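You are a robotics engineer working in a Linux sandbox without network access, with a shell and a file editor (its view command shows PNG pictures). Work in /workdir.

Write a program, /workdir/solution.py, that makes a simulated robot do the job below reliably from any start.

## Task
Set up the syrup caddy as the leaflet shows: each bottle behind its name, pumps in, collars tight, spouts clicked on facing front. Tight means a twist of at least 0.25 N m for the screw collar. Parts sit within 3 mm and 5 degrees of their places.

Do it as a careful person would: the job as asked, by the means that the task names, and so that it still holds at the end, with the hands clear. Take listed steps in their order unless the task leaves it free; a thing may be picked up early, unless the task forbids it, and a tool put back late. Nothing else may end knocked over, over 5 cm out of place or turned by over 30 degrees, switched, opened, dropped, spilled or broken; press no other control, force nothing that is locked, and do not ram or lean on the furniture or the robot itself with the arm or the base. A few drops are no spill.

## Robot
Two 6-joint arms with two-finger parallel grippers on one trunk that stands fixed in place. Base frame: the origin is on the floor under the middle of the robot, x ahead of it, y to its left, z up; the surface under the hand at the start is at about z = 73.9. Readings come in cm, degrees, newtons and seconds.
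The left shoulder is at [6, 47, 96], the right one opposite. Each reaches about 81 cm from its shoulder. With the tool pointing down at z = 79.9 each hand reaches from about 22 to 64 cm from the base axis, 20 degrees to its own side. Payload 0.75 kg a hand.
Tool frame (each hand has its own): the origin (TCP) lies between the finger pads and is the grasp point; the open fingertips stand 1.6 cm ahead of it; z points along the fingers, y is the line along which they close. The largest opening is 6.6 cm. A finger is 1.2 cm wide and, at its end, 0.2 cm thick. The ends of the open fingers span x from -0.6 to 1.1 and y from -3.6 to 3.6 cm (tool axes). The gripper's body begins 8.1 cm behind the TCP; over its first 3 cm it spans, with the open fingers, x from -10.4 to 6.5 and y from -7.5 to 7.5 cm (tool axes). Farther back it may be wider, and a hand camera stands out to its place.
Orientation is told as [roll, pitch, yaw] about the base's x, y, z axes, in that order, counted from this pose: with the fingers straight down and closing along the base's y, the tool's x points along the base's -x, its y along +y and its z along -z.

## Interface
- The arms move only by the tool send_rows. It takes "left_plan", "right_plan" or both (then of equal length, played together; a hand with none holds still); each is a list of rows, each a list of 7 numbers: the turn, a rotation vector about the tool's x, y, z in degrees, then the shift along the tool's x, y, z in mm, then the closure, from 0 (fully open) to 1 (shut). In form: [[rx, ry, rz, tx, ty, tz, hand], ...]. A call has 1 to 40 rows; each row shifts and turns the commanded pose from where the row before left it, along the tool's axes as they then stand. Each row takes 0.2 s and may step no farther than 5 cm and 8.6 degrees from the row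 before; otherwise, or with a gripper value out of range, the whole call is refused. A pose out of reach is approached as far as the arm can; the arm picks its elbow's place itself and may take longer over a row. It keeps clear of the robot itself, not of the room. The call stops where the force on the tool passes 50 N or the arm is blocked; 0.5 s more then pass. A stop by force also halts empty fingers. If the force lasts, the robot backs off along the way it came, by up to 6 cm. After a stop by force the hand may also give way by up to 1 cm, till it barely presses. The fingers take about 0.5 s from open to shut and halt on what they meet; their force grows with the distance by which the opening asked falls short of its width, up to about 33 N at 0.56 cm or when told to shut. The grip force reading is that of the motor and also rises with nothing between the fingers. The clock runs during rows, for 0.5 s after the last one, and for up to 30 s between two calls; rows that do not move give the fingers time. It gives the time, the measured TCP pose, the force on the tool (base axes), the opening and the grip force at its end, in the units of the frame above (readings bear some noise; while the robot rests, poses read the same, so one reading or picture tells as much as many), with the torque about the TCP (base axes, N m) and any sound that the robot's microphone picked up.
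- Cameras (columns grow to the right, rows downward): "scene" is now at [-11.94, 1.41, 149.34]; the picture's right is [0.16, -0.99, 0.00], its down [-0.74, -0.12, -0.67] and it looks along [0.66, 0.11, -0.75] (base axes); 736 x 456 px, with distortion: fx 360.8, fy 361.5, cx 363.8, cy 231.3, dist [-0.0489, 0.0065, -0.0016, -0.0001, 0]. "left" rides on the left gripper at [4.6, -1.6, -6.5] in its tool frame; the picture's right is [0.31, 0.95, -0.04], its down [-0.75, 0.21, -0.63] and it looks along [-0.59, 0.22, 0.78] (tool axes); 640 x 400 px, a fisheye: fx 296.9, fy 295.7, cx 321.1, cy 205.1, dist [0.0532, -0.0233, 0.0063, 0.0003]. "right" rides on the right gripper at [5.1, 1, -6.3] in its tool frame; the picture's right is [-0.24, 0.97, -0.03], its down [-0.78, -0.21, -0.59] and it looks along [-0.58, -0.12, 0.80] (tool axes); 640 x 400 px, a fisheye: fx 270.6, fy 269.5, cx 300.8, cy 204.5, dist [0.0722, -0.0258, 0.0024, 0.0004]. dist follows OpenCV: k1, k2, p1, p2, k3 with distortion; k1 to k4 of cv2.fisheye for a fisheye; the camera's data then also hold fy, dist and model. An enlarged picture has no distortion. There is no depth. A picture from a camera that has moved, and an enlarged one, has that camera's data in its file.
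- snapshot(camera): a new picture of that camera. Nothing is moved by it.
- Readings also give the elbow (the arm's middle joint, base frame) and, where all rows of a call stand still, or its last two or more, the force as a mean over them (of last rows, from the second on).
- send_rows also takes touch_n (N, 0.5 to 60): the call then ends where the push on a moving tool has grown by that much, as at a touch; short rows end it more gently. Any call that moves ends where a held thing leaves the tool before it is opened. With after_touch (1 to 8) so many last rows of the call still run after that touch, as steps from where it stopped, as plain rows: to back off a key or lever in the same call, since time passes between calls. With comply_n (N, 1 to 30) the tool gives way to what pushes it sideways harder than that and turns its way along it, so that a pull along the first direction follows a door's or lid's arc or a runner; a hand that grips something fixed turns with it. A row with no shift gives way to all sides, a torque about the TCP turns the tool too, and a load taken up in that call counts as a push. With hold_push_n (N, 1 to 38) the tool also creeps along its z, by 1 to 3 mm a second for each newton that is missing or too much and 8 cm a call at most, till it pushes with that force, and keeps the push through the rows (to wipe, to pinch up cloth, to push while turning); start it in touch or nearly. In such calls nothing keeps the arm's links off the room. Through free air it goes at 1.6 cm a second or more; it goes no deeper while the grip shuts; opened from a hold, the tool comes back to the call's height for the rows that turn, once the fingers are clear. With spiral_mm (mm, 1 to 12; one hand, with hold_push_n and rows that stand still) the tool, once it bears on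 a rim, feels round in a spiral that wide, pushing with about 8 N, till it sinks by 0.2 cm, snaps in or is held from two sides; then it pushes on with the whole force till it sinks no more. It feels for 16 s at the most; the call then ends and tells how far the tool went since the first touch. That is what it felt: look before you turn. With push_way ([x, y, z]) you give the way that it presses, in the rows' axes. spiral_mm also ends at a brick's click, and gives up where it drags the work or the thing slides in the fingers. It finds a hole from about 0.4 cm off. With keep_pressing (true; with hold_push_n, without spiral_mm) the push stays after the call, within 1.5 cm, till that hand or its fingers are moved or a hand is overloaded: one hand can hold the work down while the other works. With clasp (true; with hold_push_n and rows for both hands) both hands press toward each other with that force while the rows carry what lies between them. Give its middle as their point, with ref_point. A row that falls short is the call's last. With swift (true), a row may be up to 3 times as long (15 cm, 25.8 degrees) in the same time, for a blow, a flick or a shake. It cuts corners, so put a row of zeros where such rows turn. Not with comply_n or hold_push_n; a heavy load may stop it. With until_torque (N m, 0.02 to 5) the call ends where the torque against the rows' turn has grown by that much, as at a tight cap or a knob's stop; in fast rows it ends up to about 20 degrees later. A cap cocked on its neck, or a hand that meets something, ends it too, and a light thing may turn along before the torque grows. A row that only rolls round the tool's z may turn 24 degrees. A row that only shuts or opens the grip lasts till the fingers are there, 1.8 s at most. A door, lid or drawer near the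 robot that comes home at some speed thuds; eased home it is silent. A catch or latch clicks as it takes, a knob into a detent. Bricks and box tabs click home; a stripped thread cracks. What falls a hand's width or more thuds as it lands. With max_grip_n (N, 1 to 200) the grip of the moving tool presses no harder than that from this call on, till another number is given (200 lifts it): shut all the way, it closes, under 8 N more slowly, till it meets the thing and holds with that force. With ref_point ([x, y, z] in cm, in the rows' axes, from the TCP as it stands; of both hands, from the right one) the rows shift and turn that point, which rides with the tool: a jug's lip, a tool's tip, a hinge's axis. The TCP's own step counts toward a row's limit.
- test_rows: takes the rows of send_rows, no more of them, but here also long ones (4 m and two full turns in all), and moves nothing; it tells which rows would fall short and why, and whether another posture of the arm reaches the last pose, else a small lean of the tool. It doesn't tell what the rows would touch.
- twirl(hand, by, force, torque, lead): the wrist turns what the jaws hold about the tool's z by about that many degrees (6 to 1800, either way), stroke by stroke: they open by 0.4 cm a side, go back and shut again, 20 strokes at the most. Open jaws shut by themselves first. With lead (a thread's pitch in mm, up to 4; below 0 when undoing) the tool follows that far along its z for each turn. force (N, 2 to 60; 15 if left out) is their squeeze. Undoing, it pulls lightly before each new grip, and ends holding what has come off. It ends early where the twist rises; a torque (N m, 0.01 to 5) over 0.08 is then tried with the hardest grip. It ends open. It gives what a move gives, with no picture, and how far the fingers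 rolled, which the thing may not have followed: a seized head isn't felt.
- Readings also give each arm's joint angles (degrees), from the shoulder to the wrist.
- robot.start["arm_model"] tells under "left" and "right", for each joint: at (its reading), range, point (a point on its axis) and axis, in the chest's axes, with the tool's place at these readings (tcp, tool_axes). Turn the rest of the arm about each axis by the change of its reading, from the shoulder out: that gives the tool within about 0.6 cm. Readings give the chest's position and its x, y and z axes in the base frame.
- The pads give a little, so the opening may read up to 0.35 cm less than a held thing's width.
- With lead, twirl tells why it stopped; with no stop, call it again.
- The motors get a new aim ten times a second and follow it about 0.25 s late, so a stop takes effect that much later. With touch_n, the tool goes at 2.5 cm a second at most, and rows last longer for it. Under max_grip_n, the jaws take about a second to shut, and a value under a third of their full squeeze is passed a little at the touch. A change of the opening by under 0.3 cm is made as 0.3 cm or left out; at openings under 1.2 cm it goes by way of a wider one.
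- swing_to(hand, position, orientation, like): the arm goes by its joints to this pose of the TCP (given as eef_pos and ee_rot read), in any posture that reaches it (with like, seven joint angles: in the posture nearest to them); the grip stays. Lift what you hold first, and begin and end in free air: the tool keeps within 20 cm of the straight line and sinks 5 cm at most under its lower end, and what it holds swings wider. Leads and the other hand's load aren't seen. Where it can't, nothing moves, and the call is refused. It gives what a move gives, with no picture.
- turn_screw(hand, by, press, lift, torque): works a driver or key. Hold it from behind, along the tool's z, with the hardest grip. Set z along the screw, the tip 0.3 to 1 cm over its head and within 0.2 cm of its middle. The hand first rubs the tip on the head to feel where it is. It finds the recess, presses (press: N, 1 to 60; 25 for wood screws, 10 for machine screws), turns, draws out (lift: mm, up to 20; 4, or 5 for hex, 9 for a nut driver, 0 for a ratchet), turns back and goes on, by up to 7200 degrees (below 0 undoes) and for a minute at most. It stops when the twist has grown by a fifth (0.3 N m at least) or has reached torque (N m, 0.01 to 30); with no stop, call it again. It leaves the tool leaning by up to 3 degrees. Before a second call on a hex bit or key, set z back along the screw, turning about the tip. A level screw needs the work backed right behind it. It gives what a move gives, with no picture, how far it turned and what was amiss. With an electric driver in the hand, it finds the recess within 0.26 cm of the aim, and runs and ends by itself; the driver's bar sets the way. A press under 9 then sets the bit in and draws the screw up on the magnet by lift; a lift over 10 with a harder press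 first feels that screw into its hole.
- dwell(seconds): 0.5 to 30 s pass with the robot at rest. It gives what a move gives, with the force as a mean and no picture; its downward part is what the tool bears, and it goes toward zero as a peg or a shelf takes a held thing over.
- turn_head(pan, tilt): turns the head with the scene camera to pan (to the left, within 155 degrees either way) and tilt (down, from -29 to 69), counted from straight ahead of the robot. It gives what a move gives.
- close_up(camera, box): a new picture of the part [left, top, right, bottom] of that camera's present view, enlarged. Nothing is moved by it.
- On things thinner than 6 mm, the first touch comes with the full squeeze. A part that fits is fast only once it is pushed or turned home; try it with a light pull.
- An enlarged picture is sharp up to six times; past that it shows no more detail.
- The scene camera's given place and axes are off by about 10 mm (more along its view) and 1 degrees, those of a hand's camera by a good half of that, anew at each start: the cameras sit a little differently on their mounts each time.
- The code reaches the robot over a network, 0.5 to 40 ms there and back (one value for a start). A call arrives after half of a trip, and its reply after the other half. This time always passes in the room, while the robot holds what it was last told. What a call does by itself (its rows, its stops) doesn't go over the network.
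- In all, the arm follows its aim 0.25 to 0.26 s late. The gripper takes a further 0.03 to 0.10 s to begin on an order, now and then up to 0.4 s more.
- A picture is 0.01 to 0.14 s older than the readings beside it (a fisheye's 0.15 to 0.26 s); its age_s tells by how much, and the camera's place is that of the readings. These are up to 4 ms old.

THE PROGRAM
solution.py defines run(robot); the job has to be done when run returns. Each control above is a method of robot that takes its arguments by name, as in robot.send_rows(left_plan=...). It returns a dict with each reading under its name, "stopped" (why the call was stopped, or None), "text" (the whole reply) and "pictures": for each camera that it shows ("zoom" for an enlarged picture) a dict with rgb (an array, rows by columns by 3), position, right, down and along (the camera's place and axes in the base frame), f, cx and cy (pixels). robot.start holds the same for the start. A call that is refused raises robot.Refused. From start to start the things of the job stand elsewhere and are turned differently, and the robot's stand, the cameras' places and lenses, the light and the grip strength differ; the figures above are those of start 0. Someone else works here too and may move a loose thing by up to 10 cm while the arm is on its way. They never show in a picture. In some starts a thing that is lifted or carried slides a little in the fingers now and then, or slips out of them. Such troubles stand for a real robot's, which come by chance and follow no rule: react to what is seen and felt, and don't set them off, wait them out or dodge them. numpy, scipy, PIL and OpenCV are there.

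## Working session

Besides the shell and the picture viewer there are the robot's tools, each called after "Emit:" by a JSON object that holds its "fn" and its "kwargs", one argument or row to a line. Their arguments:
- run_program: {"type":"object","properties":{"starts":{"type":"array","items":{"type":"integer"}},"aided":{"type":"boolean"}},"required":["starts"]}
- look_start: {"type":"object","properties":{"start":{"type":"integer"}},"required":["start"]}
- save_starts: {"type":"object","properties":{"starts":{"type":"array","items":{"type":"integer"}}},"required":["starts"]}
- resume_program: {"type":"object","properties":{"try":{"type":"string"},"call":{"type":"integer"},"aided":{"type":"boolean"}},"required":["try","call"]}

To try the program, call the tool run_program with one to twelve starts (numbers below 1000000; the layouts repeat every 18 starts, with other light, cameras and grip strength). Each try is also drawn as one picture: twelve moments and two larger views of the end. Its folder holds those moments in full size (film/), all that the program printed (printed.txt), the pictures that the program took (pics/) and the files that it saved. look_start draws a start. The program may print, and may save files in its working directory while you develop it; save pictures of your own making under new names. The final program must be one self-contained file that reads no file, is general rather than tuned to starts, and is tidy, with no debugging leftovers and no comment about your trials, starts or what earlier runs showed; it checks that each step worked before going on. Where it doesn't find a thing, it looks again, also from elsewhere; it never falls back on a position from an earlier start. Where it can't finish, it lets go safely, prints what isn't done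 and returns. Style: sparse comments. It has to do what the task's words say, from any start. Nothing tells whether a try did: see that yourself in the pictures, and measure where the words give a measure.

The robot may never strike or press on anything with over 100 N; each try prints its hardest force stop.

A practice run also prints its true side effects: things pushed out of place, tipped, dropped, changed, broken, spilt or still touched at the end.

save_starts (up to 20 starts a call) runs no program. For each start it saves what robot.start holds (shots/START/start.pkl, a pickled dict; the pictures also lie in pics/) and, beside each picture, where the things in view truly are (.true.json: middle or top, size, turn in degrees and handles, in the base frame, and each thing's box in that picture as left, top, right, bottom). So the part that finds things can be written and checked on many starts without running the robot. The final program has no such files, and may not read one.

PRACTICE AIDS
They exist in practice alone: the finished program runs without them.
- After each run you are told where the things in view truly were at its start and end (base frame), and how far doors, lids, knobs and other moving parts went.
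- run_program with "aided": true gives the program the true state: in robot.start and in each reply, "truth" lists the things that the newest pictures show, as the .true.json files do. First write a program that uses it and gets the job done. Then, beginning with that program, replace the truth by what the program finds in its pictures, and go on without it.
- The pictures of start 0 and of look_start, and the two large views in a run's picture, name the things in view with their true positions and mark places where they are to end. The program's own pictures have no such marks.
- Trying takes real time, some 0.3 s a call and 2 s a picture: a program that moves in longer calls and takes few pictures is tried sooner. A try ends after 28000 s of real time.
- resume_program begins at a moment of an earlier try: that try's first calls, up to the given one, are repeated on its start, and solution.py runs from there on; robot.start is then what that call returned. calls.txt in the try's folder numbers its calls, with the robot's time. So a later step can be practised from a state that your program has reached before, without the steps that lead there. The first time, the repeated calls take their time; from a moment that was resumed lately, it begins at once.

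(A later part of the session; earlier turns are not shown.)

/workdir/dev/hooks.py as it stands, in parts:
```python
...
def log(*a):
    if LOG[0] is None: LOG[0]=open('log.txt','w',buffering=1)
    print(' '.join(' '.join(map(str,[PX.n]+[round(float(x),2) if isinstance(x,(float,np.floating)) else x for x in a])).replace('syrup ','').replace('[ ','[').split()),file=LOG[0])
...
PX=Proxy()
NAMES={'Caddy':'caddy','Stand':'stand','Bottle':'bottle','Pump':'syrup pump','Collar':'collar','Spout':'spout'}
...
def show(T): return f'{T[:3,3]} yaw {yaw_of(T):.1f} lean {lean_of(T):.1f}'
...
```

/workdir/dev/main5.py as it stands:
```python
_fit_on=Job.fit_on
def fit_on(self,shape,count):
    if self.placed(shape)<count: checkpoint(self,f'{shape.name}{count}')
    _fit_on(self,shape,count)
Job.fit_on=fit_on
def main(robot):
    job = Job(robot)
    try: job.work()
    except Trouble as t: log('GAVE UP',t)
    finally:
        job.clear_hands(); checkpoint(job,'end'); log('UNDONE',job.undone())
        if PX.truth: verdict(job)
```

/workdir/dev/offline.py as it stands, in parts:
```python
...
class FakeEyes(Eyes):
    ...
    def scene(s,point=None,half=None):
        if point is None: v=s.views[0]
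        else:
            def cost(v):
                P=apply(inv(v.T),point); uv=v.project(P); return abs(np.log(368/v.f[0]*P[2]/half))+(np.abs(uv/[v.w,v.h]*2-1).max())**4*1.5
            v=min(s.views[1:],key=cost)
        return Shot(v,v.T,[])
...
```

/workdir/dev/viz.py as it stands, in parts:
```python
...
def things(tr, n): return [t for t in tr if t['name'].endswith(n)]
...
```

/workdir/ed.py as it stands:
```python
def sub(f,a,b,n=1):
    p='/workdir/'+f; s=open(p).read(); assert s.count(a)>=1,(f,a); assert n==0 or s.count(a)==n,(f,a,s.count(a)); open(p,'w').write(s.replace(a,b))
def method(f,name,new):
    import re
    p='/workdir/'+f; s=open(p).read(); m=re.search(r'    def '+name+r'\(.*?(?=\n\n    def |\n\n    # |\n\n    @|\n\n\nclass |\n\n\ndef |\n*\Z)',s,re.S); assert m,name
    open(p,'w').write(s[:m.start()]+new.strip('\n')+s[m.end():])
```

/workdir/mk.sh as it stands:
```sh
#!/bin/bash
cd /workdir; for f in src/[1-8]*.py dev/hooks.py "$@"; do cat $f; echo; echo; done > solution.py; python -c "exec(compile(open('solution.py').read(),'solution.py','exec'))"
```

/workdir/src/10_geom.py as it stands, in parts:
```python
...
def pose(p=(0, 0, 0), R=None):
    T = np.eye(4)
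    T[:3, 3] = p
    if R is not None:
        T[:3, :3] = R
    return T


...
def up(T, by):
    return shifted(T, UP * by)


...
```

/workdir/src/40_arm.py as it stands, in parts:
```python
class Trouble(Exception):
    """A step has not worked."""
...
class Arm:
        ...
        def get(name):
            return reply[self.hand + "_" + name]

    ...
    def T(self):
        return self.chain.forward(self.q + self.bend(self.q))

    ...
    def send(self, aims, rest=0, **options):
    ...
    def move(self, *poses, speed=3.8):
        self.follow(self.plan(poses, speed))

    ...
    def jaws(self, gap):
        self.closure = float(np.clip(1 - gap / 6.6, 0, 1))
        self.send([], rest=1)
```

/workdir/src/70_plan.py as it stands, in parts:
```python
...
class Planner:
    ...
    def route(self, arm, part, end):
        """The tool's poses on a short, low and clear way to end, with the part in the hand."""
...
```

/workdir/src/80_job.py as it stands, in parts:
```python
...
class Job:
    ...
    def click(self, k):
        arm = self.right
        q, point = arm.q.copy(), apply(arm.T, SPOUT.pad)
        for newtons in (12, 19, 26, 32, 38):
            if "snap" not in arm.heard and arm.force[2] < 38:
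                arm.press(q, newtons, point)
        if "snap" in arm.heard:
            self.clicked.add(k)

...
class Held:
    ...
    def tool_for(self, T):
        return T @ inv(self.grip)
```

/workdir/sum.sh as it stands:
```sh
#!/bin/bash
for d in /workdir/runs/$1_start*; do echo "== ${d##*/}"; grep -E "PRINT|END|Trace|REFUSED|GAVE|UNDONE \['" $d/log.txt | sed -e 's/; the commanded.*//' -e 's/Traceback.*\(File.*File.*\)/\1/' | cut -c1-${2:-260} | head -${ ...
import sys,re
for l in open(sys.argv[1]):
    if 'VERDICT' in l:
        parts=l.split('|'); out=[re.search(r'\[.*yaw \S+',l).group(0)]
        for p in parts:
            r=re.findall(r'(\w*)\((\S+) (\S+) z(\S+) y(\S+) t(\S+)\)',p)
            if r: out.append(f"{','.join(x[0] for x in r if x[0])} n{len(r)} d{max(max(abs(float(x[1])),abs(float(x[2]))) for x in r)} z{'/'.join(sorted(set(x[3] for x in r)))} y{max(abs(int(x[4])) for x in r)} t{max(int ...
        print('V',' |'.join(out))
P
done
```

```bash
cd /workdir && python - <<'E'
from ed import *
sub('src/80_job.py',"(12, 19, 26, 32, 38):","(12, 19, 26, 32, 38, 44):")
sub('src/80_job.py',"arm.force[2] < 38","arm.force[2] < 41")
E
awk '$1>=128 && $1<=205' runs/020_start9/log.txt | cut -c1-230
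```

```text
131 see take bottle 1 [131] sc 0.71 seen 0.98 x [-0.1 -0.13 0.16] [-0.2 -0.3 0.2] [57.37 10.23 74.1 ] yaw -3.9 lean 0.2 | true [56.9 10.6 74. ] yaw -94 tilt 0 0.1s
135 glide [[7 -4 7] [0 -3 10] [-3 -4 -5]]
135 settle [-0.03 -0.04 -0.05] 0.0s
136 jaws 0 2.64 0.0s
138 see see_held bottle 1 [138] sc 0.62 seen 0.86 x [0.01 -0.02 -0.03] [-0.2 0.1 0. ] [57.27 10.33 76.64] yaw -3.7 lean 0.2 | true [56.8 10.7 76.5] yaw -94 tilt 0 0.2s
138 PUT_ON 2
138 route 12 [[55, 9, 90], [46, 5, 92], [38, 1, 93]] 0.1s
140 see see_held bottle 1 [140] sc 0.67 seen 0.86 x [0. 0. -0.01] [0.1 0. -0. ] [31.1 1.6 80.49] yaw -0.3 lean 0.4 | true [30.7 1.8 80.4] yaw -90 tilt 0 0.2s
140 see put_on caddy 1 [140] sc 0.73 seen 0.64 x [-0.06 0.08 -0.03] [0. 0. 0.1] [31.04 -6.82 73.28] yaw -0.4 lean 0.0 | true [30.7 -6.7 73.2] yaw 0 tilt 0 0.1s
142 settle [0.04 -0.01 -0.14] 0.0s
151 glide [[2 1 -16] [6 0 -5] [-3 4 -2] [-4 4 -6] [-1 -16 7] [3 5 0] [-10 3 1] [0 -2 -8] [14 -19 72]]
151 lower False [0.25 -0.32 0.52] [-1.8 2.2 4.4] 0.1s
153 see see_held bottle 1 [153] sc 0.68 seen 0.88 x [0.26 -0. 0.49] [0. 0.2 0. ] [31.02 1.62 79.87] yaw -0.4 lean 0.4 | true [30.6 1.8 79.8] yaw -90 tilt 1 0.1s
153 see put_on caddy 1 [153] sc 0.74 seen 0.65 x [0.01 -0.04 0.01] [0. 0. 0.1] [31.11 -6.94 73.31] yaw -0.4 lean 0.0 | true [30.7 -6.7 73.2] yaw 0 tilt 0 0.1s
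155 settle [-0.02 -0.03 -0.2 ] 0.0s
164 glide [[6 7 -12] [-10 12 -17] [1 -7 1] [3 9 3] [1 -3 -3] [3 -6 -7] [3 -3 5] [-4 1 -2] [-3 -4 16]]
164 lower True [0. -0.12 -0.04] [-0.3 0.2 -3.2] 0.1s
166 jaws 5.0 5.04 0.0s
168 see seated bottle 1 [168] sc 0.68 seen 0.86 x [-0.04 -0.08 -0.06] [-0.1 -0. 0.2] [31.12 1.3 74.27] yaw 179.8 lean 0.1 | true [30.7 1.5 74.2] yaw -90 tilt 0 0.1s
168 CHECKPOINT bottle2
168 ADD_PART bottle 2 t 254.3
172 see caddy_shift caddy 2 [172] sc 0.76 seen 0.94 x [0.01 -0.01 0. ] [0. 0. -0.1] [31.12 -6.92 73.31] yaw -0.5 lean 0.0 | true [30.7 -6.7 73.2] yaw 0 tilt 0 0.2s
173 refresh 2 lost [] 0.2s
174 syrup_colour [63.97 126.25 65.71] 0.0s
174 choose 0.98 left slant 25.0 pick 22.05 place 25.0 [31.1 -6.91 74.33] yaw -0.4 lean 0.0 0.0s
174 TAKE
178 see take bottle 1 [178] sc 0.67 seen 0.99 x [-0.23 -0.15 0.3 ] [0.3 -0.6 -0.3] [57.72 25.7 74.48] yaw 14.2 lean 4.8 | true [57.2 25.5 74. ] yaw -75 tilt 5 0.1s
182 glide [[1 -6 14] [1 9 1] [-1 -9 -5]]
182 settle [-0.01 -0.09 -0.05] 0.0s
183 jaws 0 2.56 0.0s
185 see see_held bottle 1 [185] sc 0.60 seen 0.91 x [0.04 -0.03 0.02] [-0.3 -0.2 -0.5] [57.66 25.62 77.01] yaw 14.6 lean 4.6 | true [57.1 25.5 76.6] yaw -75 tilt 5 0.1s
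185 PUT_ON 1
185 route 22 [[55, 25, 90], [48, 22, 90], [45, 13, 91], [43, 4, 92], [41, -5, 93], [33, -7, 93]] 0.9s
187 see see_held bottle 1 [187] sc 0.63 seen 0.90 x [0.01 -0.01 -0.02] [0.1 -0.1 0. ] [31.12 -6.76 80.2 ] yaw -0.4 lean 0.3 | true [30.7 -6.6 80.2] yaw -90 tilt 0 0.2s
187 see put_on caddy 1 [187] sc 0.62 seen 0.35 x [0.01 -0.03 -0.01] [0. 0. 0.1] [31.11 -6.94 73.3 ] yaw -0.4 lean 0.0 | true [30.7 -6.7 73.2] yaw 0 tilt 0 0.0s
190 settle [-0.02 0.06 -0.12] 0.0s
199 glide [[0 9 -29] [-3 11 -15] [10 -13 -7] [-4 -1 8] [-3 5 6] [-6 2 -1] [-9 8 -9] [5 -3 -2] [11 -12 14]]
199 lower True [0.23 -0.17 -0.05] [0.4 -0.6 4.4] 0.1s
201 jaws 5.0 5.04 0.0s
203 see seated bottle 1 [203] sc 0.67 seen 0.86 x [0.11 -0.13 -0.07] [0. -0. -0.3] [31.21 -7.03 74.26] yaw 179.2 lean 0.0 | true [30.8 -6.8 74.2] yaw -90 tilt 0 0.2s
203 CHECKPOINT bottle3
203 ADD_PART bottle 3 t 310.1
```

```bash
cd /workdir && grep -l "left the tool" runs/*/log.txt runs/*/printed.txt 2>/dev/null | xargs; for f in $(grep -l "left the tool" runs/*/log.txt runs/*/printed.txt 2>/dev/null | grep -v 020_ | head -6); do echo "== $f"; grep -m2 -B3 -A2 "left the tool" $f | cut -c1-220; done
```

```text
runs/008_start4/log.txt runs/009_start1/log.txt runs/020_start15/log.txt
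== runs/008_start4/log.txt
[134] send_rows {"left joints allow a turn about the tool's z of": [100.0, -240.0]}
[134]    lifted off [ 0.05 -0.11 -0.18] F [ 3.  -0.5 -5. ] M [ 0.02  0.12 -0.07] gap 2.44 [51.08 30.61 76.2 ] yaw 90.7 lean 0.3 | true [50.5 31.1 76.2] yaw 92 tilt 0
[135]   see melon syrup bottle 1 [135] sc 0.60 seen 0.88 x [-0.06 -0.02  0.04] [ 0.2  0.1 -0. ] [51.05 30.53 76.18] yaw 90.7 lean 0.1 | true [50.5 31.1 76.2] yaw 92 tilt 0 0.1s
[136] send_rows {'stopped': 'stopped in row 20 (left hand): the held thing left the tool; the commanded pose is now the measured one', "left joints allow a turn about the tool's z of": [140.0, -200.0], 'stopped in row 20
[137] Traceback (most recent call last):
  File "solution.py", line 947, in run
--
    ~~~~~~~~~^^^^^^^^^^^^^^^^^^^^^^^^^^^^^^^^^^^^^^^^^^^^^^^^^^^^^^^^^^^^^^^^^^^^^^^^^^^^^^^^^^
  File "solution.py", line 674, in send
    raise Trouble(f"the {self.hand} arm was stopped: {reply['stopped'] or 'out of reach'}")
<run_path>.Trouble: the left arm was stopped: stopped in row 20 (left hand): the held thing left the tool; the commanded pose is now the measured one

[137] END real 196.29 cpu 16.4
== runs/009_start1/log.txt
109 gap 2.42 2.34 32.4 [-0.07 0.03 -0.06]
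110 lifted off [-0.04 -0.13 -0.33] F [4.9 -1.5 -4. ] M [0.04 0.09 -0.07] gap 2.42 [54.71 19.92 76.59] yaw 93.9 lean 0.4 | true [55.1 19.7 76.6] yaw 93 tilt 1
111 see palm sugar bottle 1 [111] sc 0.68 seen 0.90 x [0.03 0.04 0.04] [0.4 0.1 0.4] [54.7 19.95 76.55] yaw 93.4 lean 0.6 | true [55.1 19.7 76.6] yaw 93 tilt 1 0.1s
112 send_rows {'stopped': 'stopped in row 5 (left hand): the held thing left the tool; the commanded pose is now the measured one'}
113 Traceback (most recent call last): File "solution.py", line 947, in run try: main(PX) ~~~~^^^^ File "solution.py", line 1132, in main for k, b in enumerate(B): job.bottle(b, k) ~~~~~~~~~~^^^^^^ File "solution.py", li
113 END real 174.04 cpu 19.15
```

```bash
cd /workdir && cat > dev/slips.py <<'E'
SLIPS={}
def start_no(): return int(os.getcwd().split('_start')[-1].split('_')[0])
_carry=Job.carry
CARRIED={}
def carry(self,end,rise):
    arm,part=self.held.arm,self.held.part; name=part.shape.name; CARRIED[name]=CARRIED.get(name,0)+1
    share=SLIPS.get(start_no(),{}).get((name,CARRIED[name]))
    if share is None: return _carry(self,end,rise)
    part.T=arm.T@self.held.grip; r=self.planner.route(arm,part,up(self.held.tool_for(end),rise)); n=int(share*len(r))
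    if n: arm.move(*r[:n],speed=2.5)
    log('PRINT FORCED SLIP',name,show(arm.T@self.held.grip)); arm.jaws(arm.gap+1); arm.send([],rest=2); arm.jaws(0); self.eyes.scene()
    log('PRINT now',[(t['centre'],t['tilt']) for t in things(PX.truth,NAMES[type(part.shape).__name__]) if 'size' in t])
    raise Trouble('the held thing left the tool')
Job.carry=carry
E
cat > dev/s1.py <<'E'
SLIPS.update({101:{('bottle',1):0.0,('bottle',3):0.5,('collar',1):0.0,('spout',1):0.0},102:{('bottle',2):0.8,('collar',2):0.3},103:{('bottle',1):1.0,('spout',2):0.3},
104:{('pump',1):0.0},105:{('pump',2):0.4},106:{('pump',3):0.9},107:{('collar',1):0.6,('spout',1):0.6},108:{('collar',3):0.95,('spout',3):0.95},109:{('pump',1):0.6,('spout',1):0.8}})
E
./mk.sh dev/main5.py dev/slips.py dev/s1.py
```

```text
(no output)
```

Emit:
{"fn": "run_program", "kwargs": {
  "starts": [101,102,103,104,105,106,107,108,109],
  "aided": true
}}

```text
start 101: the program ran to its end; ended at 577 s after 349 calls; force stops 0; side effects: none; picture: runs/023_start101/film.png
truly, at the start (base frame, cm): syrup caddy middle [52.2, -1.1, 77.2], turned -98.0 degrees; rose syrup bottle middle [55.4, 20.2, 81.5], turned 127.0 degrees; syrup pump middle [59.4, -22.1, 83.2], turned -123.0 degrees; melon syrup bottle middle [51.0, 26.2, 81.5], turned -159.0 degrees; syrup pump middle [61.1, -28.3, 83.2], turned -43.0 degrees; palm sugar syrup bottle middle [49.0, 33.9, 81.5], turned 175.0 degrees; syrup pump middle [62.8, -34.5, 83.2], turned 51.0 degrees; screw collar middle [53.4, -25.1, 76.3], turned -172.0 degrees; pump spout middle [45.3, -25.5, 76.8], turned 97.0 degrees; screw collar middle [54.7, -31.5, 76.3], turned 85.0 degrees; pump spout middle [47.3, -31.0, 76.8], turned -128.0 degrees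; screw collar middle [58.4, -35.9, 76.3], turned -51.0 degrees; pump spout middle [50.2, -36.6, 76.8], turned 102.0 degrees; pump stand middle [54.3, -30.2, 80.5], turned -75.0 degrees; bottle board middle [51.9, 26.9, 75.1], turned -74.0 degrees
truly, at the end (base frame, cm): syrup caddy middle [30.3, -6.6, 77.2], turned -93.0 degrees; rose syrup bottle middle [30.8, 1.7, 81.8], turned 89.0 degrees; syrup pump middle [59.4, -22.1, 83.2], turned -123.0 degrees; melon syrup bottle middle [29.8, 24.4, 77.2], turned -119.0 degrees; syrup pump middle [61.1, -28.3, 83.2], turned -43.0 degrees; palm sugar syrup bottle middle [30.0, -15.0, 81.8], turned 87.0 degrees; syrup pump middle [62.8, -34.5, 83.2], turned 51.0 degrees; screw collar middle [53.4, -25.1, 76.3], turned -172.0 degrees; pump spout middle [45.3, -25.5, 76.8], turned 97.0 degrees; screw collar middle [54.7, -31.5, 76.3], turned 85.0 degrees; pump spout middle [47.3, -31.0, 76.8], turned -128.0 degrees; screw collar middle [58.4, -35.9, 76.3], turned -51.0 degrees; pump spout middle [50.2, -36.6, 76.8], turned 102.0 degrees; napkin middle [45.8, 51.7, 76.5], its own corners [[46.1, 49.9, 74.6], [50.5, 42.7, 75.6], [48.2, 41.0, 74.6], [34.8, 59.7, 74.6]], 31% lying open

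start 102: the program ran to its end; ended at 1239 s after 738 calls; force stops 0; side effects: none; picture: runs/023_start102/film.png
truly, at the start (base frame, cm): syrup caddy middle [53.5, -2.8, 77.1], turned -88.0 degrees; palm sugar syrup bottle middle [52.5, 25.5, 81.0], turned 105.0 degrees; syrup pump middle [65.2, -23.4, 82.4], turned -116.0 degrees; melon syrup bottle middle [49.5, 30.9, 81.0], turned 15.0 degrees; syrup pump middle [64.3, -29.0, 82.4], turned 19.0 degrees; rose syrup bottle middle [52.3, 16.9, 81.0], turned -146.0 degrees; syrup pump middle [63.5, -34.6, 82.4], turned -85.0 degrees; screw collar middle [60.0, -21.6, 76.3], turned 113.0 degrees; pump spout middle [53.1, -18.6, 76.7], turned 155.0 degrees; screw collar middle [58.5, -26.9, 76.3], turned -41.0 degrees; pump spout middle [52.2, -26.2, 76.7], turned 73.0 degrees; screw collar middle [57.5, -34.6, 76.3], turned 123.0 degrees; pump spout middle [52.5, -31.5, 76.7], turned 90.0 degrees; pump stand middle [58.2, -28.0, 80.1], turned -99.0 degrees; bottle board middle [51.6, 25.2, 75.3], turned -75.0 degrees
truly, at the end (base frame, cm): syrup caddy middle [30.9, -7.0, 77.1], turned -90.0 degrees; palm sugar syrup bottle middle [30.8, 0.4, 81.2], turned 88.0 degrees; syrup pump middle [31.1, -14.4, 83.7], turned -76.0 degrees; melon syrup bottle middle [30.9, -7.0, 81.2], turned -1.0 degrees; syrup pump middle [30.9, -7.0, 83.7], turned 60.0 degrees; rose syrup bottle middle [31.0, -14.4, 81.2], turned 90.0 degrees; syrup pump middle [30.9, 0.5, 83.7], turned -53.0 degrees; screw collar middle [30.9, -7.0, 86.4], turned 84.0 degrees; pump spout middle [53.2, -18.6, 76.7], turned 154.0 degrees; screw collar middle [52.6, -24.0, 77.2], turned -21.0 degrees; pump spout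 middle [52.3, -27.0, 76.7], turned 70.0 degrees; screw collar middle [30.8, 0.4, 86.4], turned 151.0 degrees; pump spout middle [52.5, -31.5, 76.7], turned 90.0 degrees; napkin middle [45.9, 51.2, 76.7], its own corners [[46.2, 49.4, 74.8], [51.0, 42.4, 75.8], [48.8, 40.6, 74.8], [34.5, 58.6, 74.8]], 31% lying open

start 103: the program ran to its end; ended at 1562 s after 890 calls; force stops 0; side effects: none; picture: runs/023_start103/film.png
truly, at the start (base frame, cm): syrup caddy middle [52.1, -4.2, 77.3], turned -97.0 degrees; rose syrup bottle middle [54.6, 16.7, 81.3], turned 101.0 degrees; syrup pump middle [64.4, -25.0, 82.8], turned 65.0 degrees; palm sugar syrup bottle middle [50.8, 24.1, 81.3], turned -117.0 degrees; syrup pump middle [63.9, -30.9, 82.8], turned -143.0 degrees; melon syrup bottle middle [50.4, 32.2, 81.3], turned -114.0 degrees; syrup pump middle [63.4, -36.9, 82.8], turned 49.0 degrees; screw collar middle [59.5, -24.5, 76.4], turned 21.0 degrees; pump spout middle [51.2, -25.3, 76.9], turned 94.0 degrees; screw collar middle [57.9, -29.3, 76.4], turned 130.0 degrees; pump spout middle [51.4, -29.9, 76.9], turned 124.0 degrees; screw collar middle [57.8, -35.5, 76.4], turned 119.0 degrees; pump spout middle [48.3, -36.2, 76.9], turned -133.0 degrees; bottle board middle [52.6, 24.0, 75.4], turned -80.0 degrees
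truly, at the end (base frame, cm): syrup caddy middle [30.3, -6.8, 77.3], turned -91.0 degrees; rose syrup bottle middle [30.4, 0.9, 81.6], turned 88.0 degrees; syrup pump middle [30.2, -14.6, 84.2], turned 103.0 degrees; palm sugar syrup bottle middle [30.3, -6.8, 81.6], turned -178.0 degrees; syrup pump middle [30.4, -6.8, 84.2], turned -102.0 degrees; melon syrup bottle middle [30.2, -14.6, 81.6], turned 179.0 degrees; syrup pump middle [30.4, 0.9, 84.2], turned 106.0 degrees; screw collar middle [30.2, -14.6, 87.0], turned 102.0 degrees; pump spout middle [28.9, -6.6, 91.0], turned -97.0 degrees; screw collar middle [30.4, 0.9, 87.0], turned 171.0 degrees; pump spout middle [28.7, -14.6, 91.0], turned -91.0 degrees; screw collar middle [30.3, -6.8, 87.0], turned -140.0 degrees; pump spout middle [28.9, 0.9, 91.0], turned -90.0 degrees; napkin middle [47.8, 50.7, 76.7], its own corners [[48.1, 48.9, 74.8], [52.6, 41.8, 75.9], [50.3, 40.0, 74.8], [36.6, 58.5, 74.9]], 31% lying open

start 104: the program ran to its end; ended at 1295 s after 728 calls; force stops 0; side effects: none; picture: runs/023_start104/film.png
truly, at the start (base frame, cm): syrup caddy middle [52.0, -11.3, 76.9], turned -86.0 degrees; palm sugar syrup bottle middle [50.2, 25.4, 80.9], turned 78.0 degrees; syrup pump middle [61.3, -34.8, 82.4], turned 63.0 degrees; melon syrup bottle middle [51.0, 17.8, 80.9], turned -46.0 degrees; syrup pump middle [59.6, -40.5, 82.4], turned 80.0 degrees; rose syrup bottle middle [51.3, 9.1, 80.9], turned 177.0 degrees; syrup pump middle [57.9, -46.2, 82.4], turned -126.0 degrees; screw collar middle [56.7, -32.8, 76.0], turned -32.0 degrees; pump spout middle [49.6, -32.7, 76.5], turned 75.0 degrees; screw collar middle [52.7, -40.8, 76.0], turned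 129.0 degrees; pump spout middle [47.0, -37.5, 76.5], turned -159.0 degrees; screw collar middle [52.4, -46.0, 76.0], turned 120.0 degrees; pump spout middle [44.4, -44.0, 76.5], turned 71.0 degrees; bottle board middle [50.1, 16.6, 75.0], turned -88.0 degrees; pump stand middle [53.3, -38.6, 79.9], turned -107.0 degrees
truly, at the end (base frame, cm): syrup caddy middle [31.5, -6.9, 76.9], turned -91.0 degrees; palm sugar syrup bottle middle [31.5, 0.8, 81.1], turned -2.0 degrees; syrup pump middle [31.3, -14.6, 83.8], turned 102.0 degrees; melon syrup bottle middle [31.4, -6.9, 81.1], turned -92.0 degrees; syrup pump middle [31.5, -6.9, 83.8], turned 137.0 degrees; rose syrup bottle middle [31.3, -14.6, 81.1], turned 178.0 degrees; syrup pump middle [31.6, 0.8, 83.8], turned -62.0 degrees; screw collar middle [31.3, -14.6, 86.5], turned -6.0 degrees; pump spout middle [29.8, -14.6, 90.6], turned -90.0 degrees; screw collar middle [31.4, -6.9, 86.5], turned -173.0 degrees; pump spout middle [30.0, -6.9, 90.6], turned -90.0 degrees; screw collar middle [31.5, 0.8, 86.5], turned -172.0 degrees; pump spout middle [30.1, 0.9, 90.6], turned -90.0 degrees; napkin middle [47.3, 42.4, 76.3], its own corners [[47.5, 40.6, 74.4], [51.9, 33.4, 75.5], [49.6, 31.7, 74.4], [36.3, 50.4, 74.5]], 31% lying open; pump stand middle [53.4, -38.6, 79.9], turned -106.0 degrees

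start 105: the program ran to its end; ended at 746 s after 457 calls; force stops 0; side effects: none; picture: runs/023_start105/film.png
truly, at the start (base frame, cm): syrup caddy middle [56.7, -4.7, 77.3], turned -93.0 degrees; rose syrup bottle middle [53.8, 24.3, 81.6], turned -105.0 degrees; syrup pump middle [64.7, -24.6, 83.2], turned 168.0 degrees; melon syrup bottle middle [58.3, 31.0, 81.6], turned 171.0 degrees; syrup pump middle [64.8, -30.9, 83.2], turned 30.0 degrees; palm sugar syrup bottle middle [54.4, 16.5, 81.6], turned 173.0 degrees; syrup pump middle [64.9, -37.2, 83.2], turned 143.0 degrees; screw collar middle [58.4, -23.2, 76.4], turned -65.0 degrees; pump spout middle [51.8, -23.1, 76.9], turned 96.0 degrees; screw collar middle [56.2, -31.8, 76.4], turned 4.0 degrees; pump spout middle [49.7, -31.2, 76.9], turned -170.0 degrees; screw collar middle [58.9, -39.2, 76.4], turned -104.0 degrees; pump spout middle [50.9, -39.3, 76.9], turned 106.0 degrees; pump stand middle [57.9, -31.0, 80.6], turned -89.0 degrees; bottle board middle [55.6, 23.9, 75.3], turned -104.0 degrees
truly, at the end (base frame, cm): syrup caddy middle [32.0, -7.0, 77.3], turned -91.0 degrees; rose syrup bottle middle [32.2, 1.3, 81.9], turned 179.0 degrees; syrup pump middle [32.2, 1.3, 84.6], turned -133.0 degrees; melon syrup bottle middle [32.1, -7.0, 81.9], turned 89.0 degrees; syrup pump middle [32.5, -33.2, 75.6], turned 124.0 degrees; palm sugar syrup bottle middle [32.0, -15.3, 81.9], turned 179.0 degrees; syrup pump middle [32.1, -7.1, 84.6], turned -160.0 degrees; screw collar middle [58.7, -23.1, 76.4], turned -62.0 degrees; pump spout middle [51.0, -25.7, 76.5], turned 161.0 degrees; screw collar middle [56.2, -31.8, 76.4], turned 4.0 degrees; pump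 spout middle [49.7, -31.2, 76.9], turned -170.0 degrees; screw collar middle [58.9, -39.2, 76.4], turned -104.0 degrees; pump spout middle [50.9, -39.3, 76.9], turned 106.0 degrees; napkin middle [51.3, 49.3, 76.7], its own corners [[51.6, 47.5, 74.8], [55.9, 40.3, 75.8], [53.6, 38.6, 74.8], [40.3, 57.3, 74.8]], 31% lying open

start 106: the program ran to its end; ended at 1471 s after 833 calls; force stops 0; side effects: none; picture: runs/023_start106/film.png
truly, at the start (base frame, cm): syrup caddy middle [59.7, -6.2, 76.8], turned -80.0 degrees; palm sugar syrup bottle middle [51.4, 16.4, 80.9], turned 68.0 degrees; syrup pump middle [65.7, -27.6, 82.4], turned -99.0 degrees; melon syrup bottle middle [55.5, 29.5, 80.9], turned 110.0 degrees; syrup pump middle [64.9, -33.5, 82.4], turned -32.0 degrees; rose syrup bottle middle [52.6, 22.4, 80.9], turned 159.0 degrees; syrup pump middle [64.0, -39.5, 82.4], turned -166.0 degrees; screw collar middle [60.7, -26.4, 76.0], turned -118.0 degrees; pump spout middle [53.2, -25.7, 76.4], turned -102.0 degrees; screw collar middle [59.7, -32.1, 76.0], turned -4.0 degrees; pump spout middle [51.8, -30.6, 76.4], turned 7.0 degrees; screw collar middle [56.3, -38.5, 76.0], turned -158.0 degrees; pump spout middle [51.5, -38.6, 76.4], turned -153.0 degrees; pump stand middle [58.3, -32.6, 79.9], turned -98.0 degrees; bottle board middle [52.6, 22.4, 74.9], turned -112.0 degrees
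truly, at the end (base frame, cm): syrup caddy middle [30.5, -7.0, 76.8], turned -91.0 degrees; palm sugar syrup bottle middle [30.6, 0.8, 81.1], turned -2.0 degrees; syrup pump middle [30.4, -14.9, 83.8], turned -116.0 degrees; melon syrup bottle middle [30.5, -7.0, 81.1], turned 88.0 degrees; syrup pump middle [30.6, -7.1, 83.8], turned 4.0 degrees; rose syrup bottle middle [30.4, -14.8, 81.1], turned -2.0 degrees; syrup pump middle [30.6, 0.9, 83.8], turned -112.0 degrees; screw collar middle [30.4, -14.8, 86.6], turned -118.0 degrees; pump spout middle [28.9, -14.8, 90.7], turned -91.0 degrees; screw collar middle [30.5, -7.0, 86.6], turned 0.0 degrees; pump spout middle [29.1, 0.9, 90.7], turned -90.0 degrees; screw collar middle [30.6, 0.8, 86.6], turned 165.0 degrees; pump spout middle [29.0, -7.1, 90.7], turned -90.0 degrees; napkin middle [48.6, 47.4, 76.2], its own corners [[48.9, 45.6, 74.4], [53.6, 38.6, 75.4], [51.4, 36.8, 74.4], [37.2, 54.9, 74.4]], 31% lying open

start 107: the program ran to its end; ended at 1703 s after 1016 calls; force stops 0; side effects: none; picture: runs/023_start107/film.png
truly, at the start (base frame, cm): syrup caddy middle [55.7, -6.6, 76.2], turned -70.0 degrees; rose syrup bottle middle [53.9, 26.5, 80.2], turned -119.0 degrees; syrup pump middle [63.8, -26.0, 81.6], turned -13.0 degrees; palm sugar syrup bottle middle [51.2, 19.9, 80.2], turned 91.0 degrees; syrup pump middle [63.6, -31.8, 81.6], turned 144.0 degrees; melon syrup bottle middle [52.6, 13.7, 80.2], turned 6.0 degrees; syrup pump middle [63.3, -37.7, 81.6], turned 28.0 degrees; screw collar middle [58.8, -25.5, 75.4], turned -27.0 degrees; pump spout middle [51.6, -25.5, 75.8], turned 118.0 degrees; screw collar middle [56.4, -31.4, 75.4], turned 41.0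 degrees; pump spout middle [52.2, -31.8, 75.8], turned 158.0 degrees; screw collar middle [56.6, -36.3, 75.4], turned -128.0 degrees; pump spout middle [50.8, -38.3, 75.8], turned 72.0 degrees; bottle board middle [53.5, 20.0, 74.4], turned -84.0 degrees; pump stand middle [57.1, -31.6, 79.2], turned -92.0 degrees
truly, at the end (base frame, cm): syrup caddy middle [30.9, -6.7, 76.2], turned -90.0 degrees; rose syrup bottle middle [30.9, 0.9, 80.4], turned 178.0 degrees; syrup pump middle [30.9, -14.3, 82.9], turned 11.0 degrees; palm sugar syrup bottle middle [30.9, -6.7, 80.4], turned 88.0 degrees; syrup pump middle [30.9, -6.7, 82.9], turned -178.0 degrees; melon syrup bottle middle [30.9, -14.3, 80.4], turned 2.0 degrees; syrup pump middle [30.8, 0.9, 82.9], turned 82.0 degrees; screw collar middle [30.9, -6.7, 85.7], turned 126.0 degrees; pump spout middle [29.4, -6.7, 89.6], turned -90.0 degrees; screw collar middle [30.9, -14.3, 85.7], turned -5.0 degrees; pump spout middle [29.5, -14.2, 89.6], turned -96.0 degrees; screw collar middle [30.9, 0.9, 85.7], turned -14.0 degrees; pump spout middle [29.4, 1.1, 89.6], turned -99.0 degrees; napkin middle [50.4, 50.0, 75.7], its own corners [[50.6, 48.2, 73.8], [54.9, 41.0, 74.8], [52.6, 39.3, 73.8], [39.5, 58.2, 73.8]], 31% lying open

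start 108: the program ran to its end; ended at 1203 s after 510 calls; force stops 0; side effects: none; picture: runs/023_start108/film.png
truly, at the start (base frame, cm): syrup caddy middle [51.6, -4.4, 76.5], turned -90.0 degrees; melon syrup bottle middle [49.7, 23.1, 80.9], turned -85.0 degrees; syrup pump middle [60.3, -24.0, 82.4], turned 9.0 degrees; rose syrup bottle middle [52.0, 15.7, 80.9], turned 84.0 degrees; syrup pump middle [61.4, -30.4, 82.4], turned -93.0 degrees; palm sugar syrup bottle middle [49.8, 31.8, 80.9], turned 54.0 degrees; syrup pump middle [62.4, -36.7, 82.4], turned -59.0 degrees; screw collar middle [55.1, -26.0, 75.6], turned -57.0 degrees; pump spout middle [47.2, -27.7, 76.1], turned -94.0 degrees; screw collar middle [55.2, -32.9, 75.6], turned 162.0 degrees; pump spout middle [47.6, -31.8, 76.1], turned 105.0 degrees; screw collar middle [56.9, -38.8, 75.6], turned 49.0 degrees; pump spout middle [47.1, -39.8, 76.1], turned 30.0 degrees; pump stand middle [54.4, -31.5, 79.8], turned -80.0 degrees; bottle board middle [51.5, 23.9, 74.5], turned -78.0 degrees
truly, at the end (base frame, cm): syrup caddy middle [30.8, -7.0, 76.5], turned -90.0 degrees; melon syrup bottle middle [30.9, 1.3, 81.1], turned -90.0 degrees; syrup pump middle [60.3, -24.0, 82.4], turned 9.0 degrees; rose syrup bottle middle [30.8, -7.1, 81.1], turned 90.0 degrees; syrup pump middle [61.4, -30.4, 82.4], turned -93.0 degrees; palm sugar syrup bottle middle [30.8, -17.9, 81.9], turned 0.0 degrees; syrup pump middle [62.4, -36.7, 82.4], turned -59.0 degrees; screw collar middle [55.1, -26.0, 75.6], turned -57.0 degrees; pump spout middle [47.2, -27.7, 76.1], turned -94.0 degrees; screw collar middle [55.2, -32.9, 75.6], turned 162.0 degrees; pump spout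 middle [47.6, -31.8, 76.1], turned 105.0 degrees; screw collar middle [56.9, -38.8, 75.6], turned 49.0 degrees; pump spout middle [47.1, -39.8, 76.1], turned 30.0 degrees; napkin middle [47.8, 49.6, 75.8], its own corners [[48.1, 47.8, 73.9], [52.5, 40.6, 74.9], [50.2, 38.9, 73.9], [36.7, 57.6, 73.9]], 31% lying open

start 109: the program ran to its end; ended at 2317 s after 1179 calls; force stops 0; side effects: none; picture: runs/023_start109/film.png
truly, at the start (base frame, cm): syrup caddy middle [54.5, -9.9, 76.3], turned -71.0 degrees; rose syrup bottle middle [56.9, 11.7, 80.5], turned 0.0 degrees; syrup pump middle [64.2, -32.3, 82.0], turned -114.0 degrees; melon syrup bottle middle [58.3, 26.5, 80.5], turned -180.0 degrees; syrup pump middle [63.0, -38.4, 82.0], turned -97.0 degrees; palm sugar syrup bottle middle [55.1, 19.7, 80.5], turned 93.0 degrees; syrup pump middle [61.8, -44.5, 82.0], turned 50.0 degrees; screw collar middle [59.2, -31.1, 75.4], turned -67.0 degrees; pump spout middle [50.9, -30.5, 75.9], turned 68.0 degrees; screw collar middle [59.0, -35.9, 75.4], turned -9.0 degrees; pump spout middle [48.2, -36.2, 75.9], turned 153.0 degrees; screw collar middle [55.4, -42.0, 75.4], turned 169.0 degrees; pump spout middle [49.0, -41.9, 75.9], turned 88.0 degrees; bottle board middle [56.4, 19.5, 74.3], turned -98.0 degrees; pump stand middle [56.3, -37.1, 79.5], turned -101.0 degrees
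truly, at the end (base frame, cm): syrup caddy middle [30.5, -6.9, 76.3], turned -91.0 degrees; rose syrup bottle middle [30.6, 1.2, 80.7], turned -3.0 degrees; syrup pump middle [30.5, -6.8, 83.5], turned -78.0 degrees; melon syrup bottle middle [30.5, -6.9, 80.7], turned 177.0 degrees; palm sugar syrup bottle middle [30.5, -14.9, 80.7], turned 87.0 degrees; syrup pump middle [30.5, -14.9, 83.5], turned 109.0 degrees; screw collar middle [30.5, -14.9, 86.4], turned -88.0 degrees; pump spout middle [29.0, -6.8, 90.6], turned -90.0 degrees; screw collar middle [30.5, -6.9, 86.4], turned -16.0 degrees; pump spout middle [29.1, 1.3, 90.6], turned -91.0 degrees; screw collar middle [30.6, 1.2, 86.4], turned -177.0 degrees; pump spout middle [18.6, -24.7, 74.7], turned -55.0 degrees; napkin middle [50.2, 45.1, 75.6], its own corners [[50.4, 43.2, 73.7], [54.6, 35.9, 74.8], [52.2, 34.3, 73.7], [39.4, 53.4, 73.7]], 31% lying open
```

```bash
cd /workdir && sed -i 's/| cut -c1-${2:-260} | head/| cut -c1-${2:-260} | uniq -f1 -c | sed "s#^ *1 ##;s#^ *##" | head/' sum.sh && ./sum.sh 023 170 22
```

```text
== 023_start101
154 PRINT FORCED SLIP bottle [49.09 34.04 77.47] yaw -5.2 lean 1.1
158 PRINT now [([55.4, 20.2, 81.5], 0), ([51.0, 26.2, 81.5], 0), ([48.8, 34.0, 81.5], 0)]
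158 PRINT add_part: the held thing left the tool
219 PRINT FORCED SLIP bottle [40.35 15.55 81.18] yaw 10.2 lean 1.1
223 PRINT now [([55.4, 20.2, 81.5], 0), ([29.8, 24.4, 77.2], 90), ([30.0, -15.0, 81.8], 0)]
223 PRINT add_part: the held thing left the tool
8 275 PRINT add_part: the left arm was stopped: out of reach
348 GAVE UP the left arm was stopped: out of reach
348 UNDONE ['1 bottles not in the caddy', '3 pumps not in', '3 collars not tight', '3 spouts not clicked on facing front']
349 END real 698.4 cpu 84.14
V [30.3 -6.6 74.5] yaw -3.0 |palm,rose,melo n3 d2.5 z0.09/1.03 y26 t90 | n3 d33.9 z11.18 y0 t0 | n3 d29.6 z0.84 y0 t0 | n3 d19.9 z0.84 y170 t0
== 023_start102
189 PRINT FORCED SLIP bottle [39.21 0.72 81.83] yaw 5.9 lean 0.1
193 PRINT now [([39.9, 0.5, 80.2], 0), ([30.9, -6.9, 81.2], 0), ([52.3, 16.9, 81.0], 0)]
193 PRINT add_part: the held thing left the tool
250 PRINT add_part: the left arm was stopped: stopped in row 6 (left hand): the held thing left the tool
524 PRINT FORCED SLIP collar [50.73 -21.08 82.04] yaw 16.4 lean 0.3
528 PRINT now [([60.0, -21.6, 76.3], 0), ([52.6, -24.0, 77.2], 130), ([30.8, 0.4, 86.4], 0)]
528 PRINT add_part: the held thing left the tool
675 PRINT add_part: no collar is to be seen
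7 713 PRINT add_part: no hand can take the collar where it lies
737 GAVE UP no hand can take the collar where it lies
737 UNDONE ['1 collars not tight', '3 spouts not clicked on facing front']
738 END real 1606.08 cpu 142.1
V [30.9 -7. 74.7] yaw 0.0 |rose,melo,palm n3 d0.1 z1.05 y2 t0 | n3 d0.2 z12.61 y0 t0 | n3 d21.7 z0.21/11.47 y0 t130 | n3 d21.7 z0.84 y180 t0
== 023_start103
155 PRINT FORCED SLIP bottle [30.97 -14.26 81.34] yaw -0.1 lean 0.1
159 PRINT now [([54.6, 16.7, 81.3], 0), ([50.8, 24.1, 81.3], 0), ([30.2, -14.5, 81.6], 0)]
159 PRINT add_part: the held thing left the tool
660 PRINT FORCED SLIP spout [46.59 -18.02 83.77] yaw 49.0 lean 0.8
664 PRINT now [([47.0, -17.1, 75.8], 20), ([51.5, -29.8, 76.9], 0), ([28.9, 0.9, 91.0], 0)]
664 PRINT add_part: the held thing left the tool
3 782 PRINT face_front: the spout does not click on facing front
889 GAVE UP the spout does not click on facing front
889 UNDONE ['3 spouts not clicked on facing front']
890 END real 1896.53 cpu 77.65
V [30.3 -6.8 74.8] yaw -1.0 |melo,palm,rose n3 d0.1 z1.00 y3 t0 | n3 d0.1 z12.58 y0 t0 | n3 d0.1 z11.35 y0 t0 | n3 d0.1 z14.96 y6 t0
== 023_start104
252 PRINT FORCED SLIP pump [57.56 -45.96 96.67] yaw 0.4 lean 2.0
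256 PRINT now [([61.3, -34.8, 82.4], 0), ([59.6, -40.5, 82.4], 0), ([58.0, -46.1, 82.4], 0)]
256 PRINT add_part: the held thing left the tool
728 END real 1680.45 cpu 60.5
V [31.5 -6.9 74.4] yaw -1.0 |rose,melo,palm n3 d0.1 z1.01 y1 t0 | n3 d0.1 z12.63 y0 t0 | n3 d0.1 z11.39 y0 t0 | n3 d0.1 z15.02 y1 t0
== 023_start105
293 PRINT FORCED SLIP pump [53.16 -23.24 98.57] yaw 20.8 lean 0.1
297 PRINT now [([32.2, 1.3, 84.6], 0), ([57.0, -20.0, 77.0], 106), ([64.9, -37.2, 83.2], 0)]
297 PRINT add_part: the held thing left the tool
7 380 PRINT add_part: the right arm was stopped: out of reach
453 PRINT add_part: something is in the way of the fingers at the pump
456 GAVE UP something is in the way of the fingers at the pump
456 UNDONE ['1 pumps not in', '3 collars not tight', '3 spouts not clicked on facing front']
457 END real 865.96 cpu 61.16
V [32. -7. 74.7] yaw -1.0 |palm,melo,rose n3 d0.1 z1.05 y0 t0 | n3 d1.6 z12.59/8.30 y0 t84 | n3 d27.5 z0.76/0.86 y0 t0 | n3 d18.8 z-0.67/0.76 y163 t66
== 023_start106
196 PRINT add_part: the left arm was stopped: stopped in row 14 (left hand): the held thing left the tool
382 PRINT FORCED SLIP pump [35.6 -16.45 98.62] yaw 34.1 lean 0.1
386 PRINT now [([34.3, -17.2, 81.6], 9), ([30.7, -6.9, 83.8], 0), ([30.7, 1.0, 83.8], 0)]
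386 PRINT add_part: the held thing left the tool
833 END real 1874.96 cpu 108.1
V [30.5 -7. 74.3] yaw -1.0 |rose,melo,palm n3 d0.1 z1.00 y1 t0 | n3 d0.1 z12.55 y0 t0 | n3 d0.1 z11.35 y0 t0 | n3 d0.1 z15.04 y1 t0
== 023_start107
356 PRINT FORCED SLIP collar [42.19 -13.81 85.23] yaw 54.0 lean 0.7
360 PRINT now [([58.9, -25.4, 75.4], 0), ([41.6, -15.7, 74.6], 180), ([56.7, -36.2, 75.4], 0)]
360 PRINT add_part: the held thing left the tool
507 PRINT add_part: the collar is not where it was seen
742 PRINT FORCED SLIP spout [41.73 -17.72 85.45] yaw 86.0 lean 1.1
746 PRINT now [([51.6, -25.4, 75.8], 0), ([52.3, -31.7, 75.8], 0), ([42.2, -14.7, 74.7], 20)]
746 PRINT add_part: the held thing left the tool
760 PRINT add_part: the spout is not where it was seen
3 906 PRINT face_front: the spout does not click on facing front
1015 GAVE UP the spout does not click on facing front
1015 UNDONE ['3 spouts not clicked on facing front']
1016 END real 2121.73 cpu 72.14
V [30.9 -6.7 73.7] yaw 0.0 |melo,palm,rose n3 d0.0 z1.03 y2 t0 | n3 d0.1 z12.67 y0 t0 | n3 d0.0 z11.43 y0 t0 | n3 d0.1 z15.14 y9 t0
== 023_start108
190 PRINT add_part: the left arm was stopped: stopped in row 40 (left hand): the arm was blocked
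8 276 PRINT add_part: no bottle is to be seen
509 GAVE UP no bottle is to be seen
509 UNDONE ['1 bottles not in the caddy', '3 pumps not in', '3 collars not tight', '3 spouts not clicked on facing front']
510 END real 1571.78 cpu 550.36
V [30.8 -7. 73.9] yaw 0.0 |palm,rose,melo n3 d2.6 z0.94/2.81 y0 t66 | n3 d31.6 z11.22 y0 t0 | n3 d26.1 z0.75 y0 t0 | n3 d18.0 z0.75 y165 t0
== 023_start109
258 PRINT FORCED SLIP pump [44.11 -18.33 98.24] yaw 34.0 lean 0.5
262 PRINT now [([64.2, -32.3, 82.0], 0), ([63.0, -38.4, 82.0], 0), ([44.7, -17.9, 74.6], 84)]
262 PRINT add_part: the held thing left the tool
498 PRINT add_part: the collar is not where it was seen
705 PRINT FORCED SLIP spout [35.76 -9.61 91.59] yaw 135.8 lean 0.2
709 PRINT now [([50.9, -30.5, 75.9], 0), ([48.2, -36.1, 75.9], 0), ([37.5, -9.6, 75.0], 180)]
709 PRINT add_part: the held thing left the tool
8 886 PRINT add_part: no spout is to be seen
1178 GAVE UP no spout is to be seen
1178 UNDONE ['3 spouts not clicked on facing front']
1179 END real 2995.8 cpu 622.41
V [30.5 -6.9 73.7] yaw -1.0 |palm,melo,rose n3 d0.1 z0.96 y2 t0 | n2 d0.1 z12.60 y0 t0 | n3 d0.1 z11.38 y0 t0 | n3 d10.3 z-1.45/14.94 y36 t66
```

```bash
cd /workdir && cat > ex.sh <<'E'
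#!/bin/bash
awk -v a=$2 -v b=$3 '$1>=a && $1<=b' /workdir/runs/$1/log.txt | sed -e 's/ [0-9.]*s$//' -e "s/; the commanded pose.*//" | grep -vE "${5:-^$}" | cut -c1-${4:-230}; echo
E
chmod +x ex.sh; ./ex.sh 023_start108 170 225; ./ex.sh 023_start102 244 258; ./ex.sh 023_start106 190 205
```

```text
171 see seated bottle 1 [171] sc 0.63 seen 0.86 x [0.09 -0.04 -0.08] [0.1 0.2 0.1] [31.07 1.64 74.74] yaw 179.8 lean 0.2 | true [30.9 1.3 74.9] yaw -90 tilt 0
171 CHECKPOINT bottle2
171 ADD_PART bottle 2 t 257.1
175 see caddy_shift caddy 2 [175] sc 0.78 seen 0.93 x [-0. 0. 0.] [0. 0. 0.1] [30.98 -6.66 73.79] yaw -0.2 lean 0.0 | true [30.8 -6.9 73.9] yaw 0 tilt 0
176 refresh 2 lost []
177 syrup_colour [68.68 41.4 28.64]
177 choose 0.89 left slant 35.0 pick 34.15 place 35.0 [30.94 -14.99 74.82] yaw -0.3 lean 0.0
177 TAKE
181 see take bottle 1 [181] sc 0.64 seen 0.98 x [-0.21 -0.22 -0. ] [-0.3 -0.2 0. ] [49.9 31.95 74.37] yaw 54.5 lean 0.8 | true [49.8 31.8 74.7] yaw 54 tilt 0
185 glide [[14 -6 18] [-1 8 -2] [-3 6 0]]
185 settle [-0.03 0.06 0. ]
186 jaws 0 2.63
188 see see_held bottle 1 [188] sc 0.52 seen 0.92 x [-0.02 0.03 -0.06] [0.1 -0.1 0.2] [49.69 32.06 77.04] yaw 54.1 lean 1.1 | true [49.6 31.9 77.2] yaw 54 tilt 1
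188 see see_held bottle 1 [188] sc 0.52 seen 0.92 x [-0.02 0.04 -0.06] [0.2 -0.1 0.2] [49.69 32.05 77.04] yaw 54.1 lean 1.1 | true [49.6 31.9 77.2] yaw 54 tilt 1
188 PUT_ON 0
188 route 30 [[50, 32, 92], [50, 32, 101], [50, 23, 101], [45, 14, 101], [41, 5, 101], [36, -4, 101], [32, -12, 101], [31, -15, 96]]
189 send_rows {'stopped': 'stopped in row 40 (left hand): the arm was blocked
190 PRINT add_part: the left arm was stopped: stopped in row 40 (left hand): the arm was blocked
191 SET_DOWN
191 route 24 [[31, -12, 96], [35, -3, 96], [39, 5, 96], [42, 14, 96], [46, 23, 96], [50, 32, 96]]
192 send_rows {'stopped': 'stopped in row 7 (left hand): the arm was blocked
194 send_rows {'stopped': "stopped in row 3 (left hand): the force on the tool changed by as much as was asked
197 jaws 4.24 4.25
201 ADD_PART bottle 2 t 320.5
202 see caddy_shift caddy 2 [202] sc 0.74 seen 0.90 x [-0. -0.04 0. ] [0. 0. 0.1] [30.98 -6.7 73.79] yaw -0.2 lean 0.0 | true [30.8 -7. 73.9] yaw 0 tilt 0
204 refresh 2 lost [('bottle', array([30.5 , -13.61, 84.09]))]
205 scan bottle 0 of 1 rests 1 pic 205
205 scan bottle 0 of 1 rests 1 pic 205
206 scan bottle 0 of 1 rests 1 pic 206
206 scan bottle 0 of 1 rests 1 pic 206
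207 scan bottle 0 of 1 rests 1 pic 207
207 scan bottle 0 of 1 rests 1 pic 207
208 scan bottle 0 of 1 rests 1 pic 208
208 scan bottle 0 of 1 rests 1 pic 208
209 scan bottle 0 of 1 rests 1 pic 209
209 scan bottle 0 of 1 rests 1 pic 209
210 scan bottle 0 of 1 rests 1 pic 210
210 scan bottle 0 of 1 rests 1 pic 210
211 see seated bottle 1 [211] sc 0.14 seen 0.84 x [-0.03 0.04 -0.13] [0. 0. -0.5] [30.91 -14.95 74.69] yaw 179.3 lean 0.0 | true [30.8 -17.9 76.9] yaw 0 tilt 66
212 see seated bottle 1 [212] sc 0.08 seen 0.88 x [0.04 -0. 0.12] [-0. 0. -1.3] [31.02 -6.68 74.94] yaw 178.5 lean 0.0 | true [30.9 1.3 74.9] yaw -90 tilt 0
213 syrup_colour [150.69 38.86 55.19]
213 choose 0.99 left slant 25.0 pick 25.03 place 25.0 [30.98 -6.67 74.82] yaw 89.7 lean 0.0
213 TAKE
217 see take bottle 1 [217] sc 0.69 seen 1.00 x [0. -0.1 -0.01] [-0. -0. 0.7] [52.28 15.91 74.45] yaw 83.9 lean 0.1 | true [52. 15.7 74.7] yaw 84 tilt 0
221 glide [[14 -2 22] [-1 0 -4] [-10 -5 -5]]
221 settle [-0.1 -0.05 -0.05]
222 jaws 0 2.63
224 see see_held bottle 1 [224] sc 0.58 seen 0.90 x [-0.01 -0.09 -0.06] [-0.1 0.1 -0.1] [52.18 15.94 77.11] yaw 84.1 lean 0.2 | true [51.9 15.7 77.2] yaw 84 tilt 0
224 PUT_ON 1
224 route 15 [[51, 14, 90], [47, 6, 91], [42, -2, 93], [35, -7, 94]]

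245 glide [[-2 0 12] [13 -7 10] [2 -3 -4]]
245 settle [0.02 -0.03 -0.04]
246 jaws 0 2.24
248 see see_held bottle 1 [248] sc 0.61 seen 0.88 x [0.02 -0.03 -0.03] [0.4 0.1 0.6] [51.55 17.25 78.23] yaw 34.0 lean 0.1 | true [52.5 16.9 78.4] yaw -147 tilt 0
248 PUT_ON 0
248 route 20 [[51, 17, 92], [51, 11, 94], [47, 3, 94], [40, -4, 94], [34, -11, 94]]
249 send_rows {'stopped': 'stopped in row 6 (left hand): the held thing left the tool
250 PRINT add_part: the left arm was stopped: stopped in row 6 (left hand): the held thing left the tool
252 jaws 1.6 1.6
255 ADD_PART bottle 3 t 387.4
256 see caddy_shift caddy 3 [256] sc 0.68 seen 0.90 x [-0.01 0.04 0. ] [0. 0. 0.2] [30.3 -6.73 74.72] yaw 1.5 lean 0.0 | true [30.9 -6.9 74.7] yaw 0 tilt 0
257 refresh 1 lost [('bottle', array([51.55, 17.25, 78.23]))]
258 scan bottle 0 of 1 rests 1 pic 258

191 glide [[9 -9 22] [-2 -4 -7] [-6 -1 -3]]
191 settle [-0.06 -0.01 -0.03]
192 jaws 0 2.35
194 see see_held bottle 1 [194] sc 0.52 seen 0.86 x [-0.06 -0.04 -0.03] [0.4 -0.2 -0.2] [53.19 22.36 78.21] yaw 68.9 lean 0.4 | true [52.8 22.3 78.2] yaw 159 tilt 1
194 see see_held bottle 1 [194] sc 0.52 seen 0.86 x [-0.06 -0.05 -0.03] [0.4 -0.2 -0.2] [53.19 22.36 78.21] yaw 68.9 lean 0.4 | true [52.8 22.3 78.2] yaw 159 tilt 1
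194 PUT_ON 0
194 route 22 [[53, 22, 92], [53, 16, 94], [48, 8, 94], [42, 1, 94], [37, -7, 94], [31, -14, 94]]
195 send_rows {'stopped': 'stopped in row 14 (left hand): the held thing left the tool
196 PRINT add_part: the left arm was stopped: stopped in row 14 (left hand): the held thing left the tool
198 jaws 1.6 1.6
201 ADD_PART bottle 2 t 322.4
202 see caddy_shift caddy 2 [202] sc 0.79 seen 0.93 x [0. 0. 0.] [0. 0. -0.] [30.85 -6.85 74.37] yaw -0.8 lean 0.0 | true [30.5 -7. 74.3] yaw -1 tilt 0
203 refresh 2 lost [('bottle', array([53.19, 22.36, 78.21]))]
204 scan bottle 0 of 1 rests 1 pic 204
205 confirm bottle True [44.05 5.31 76.96] yaw 157.3 lean 89.2 | true [38.4 7.5 74.3] yaw 67 tilt 90 205
205 scan bottle 1 of 1 rests 1 pic 204
```

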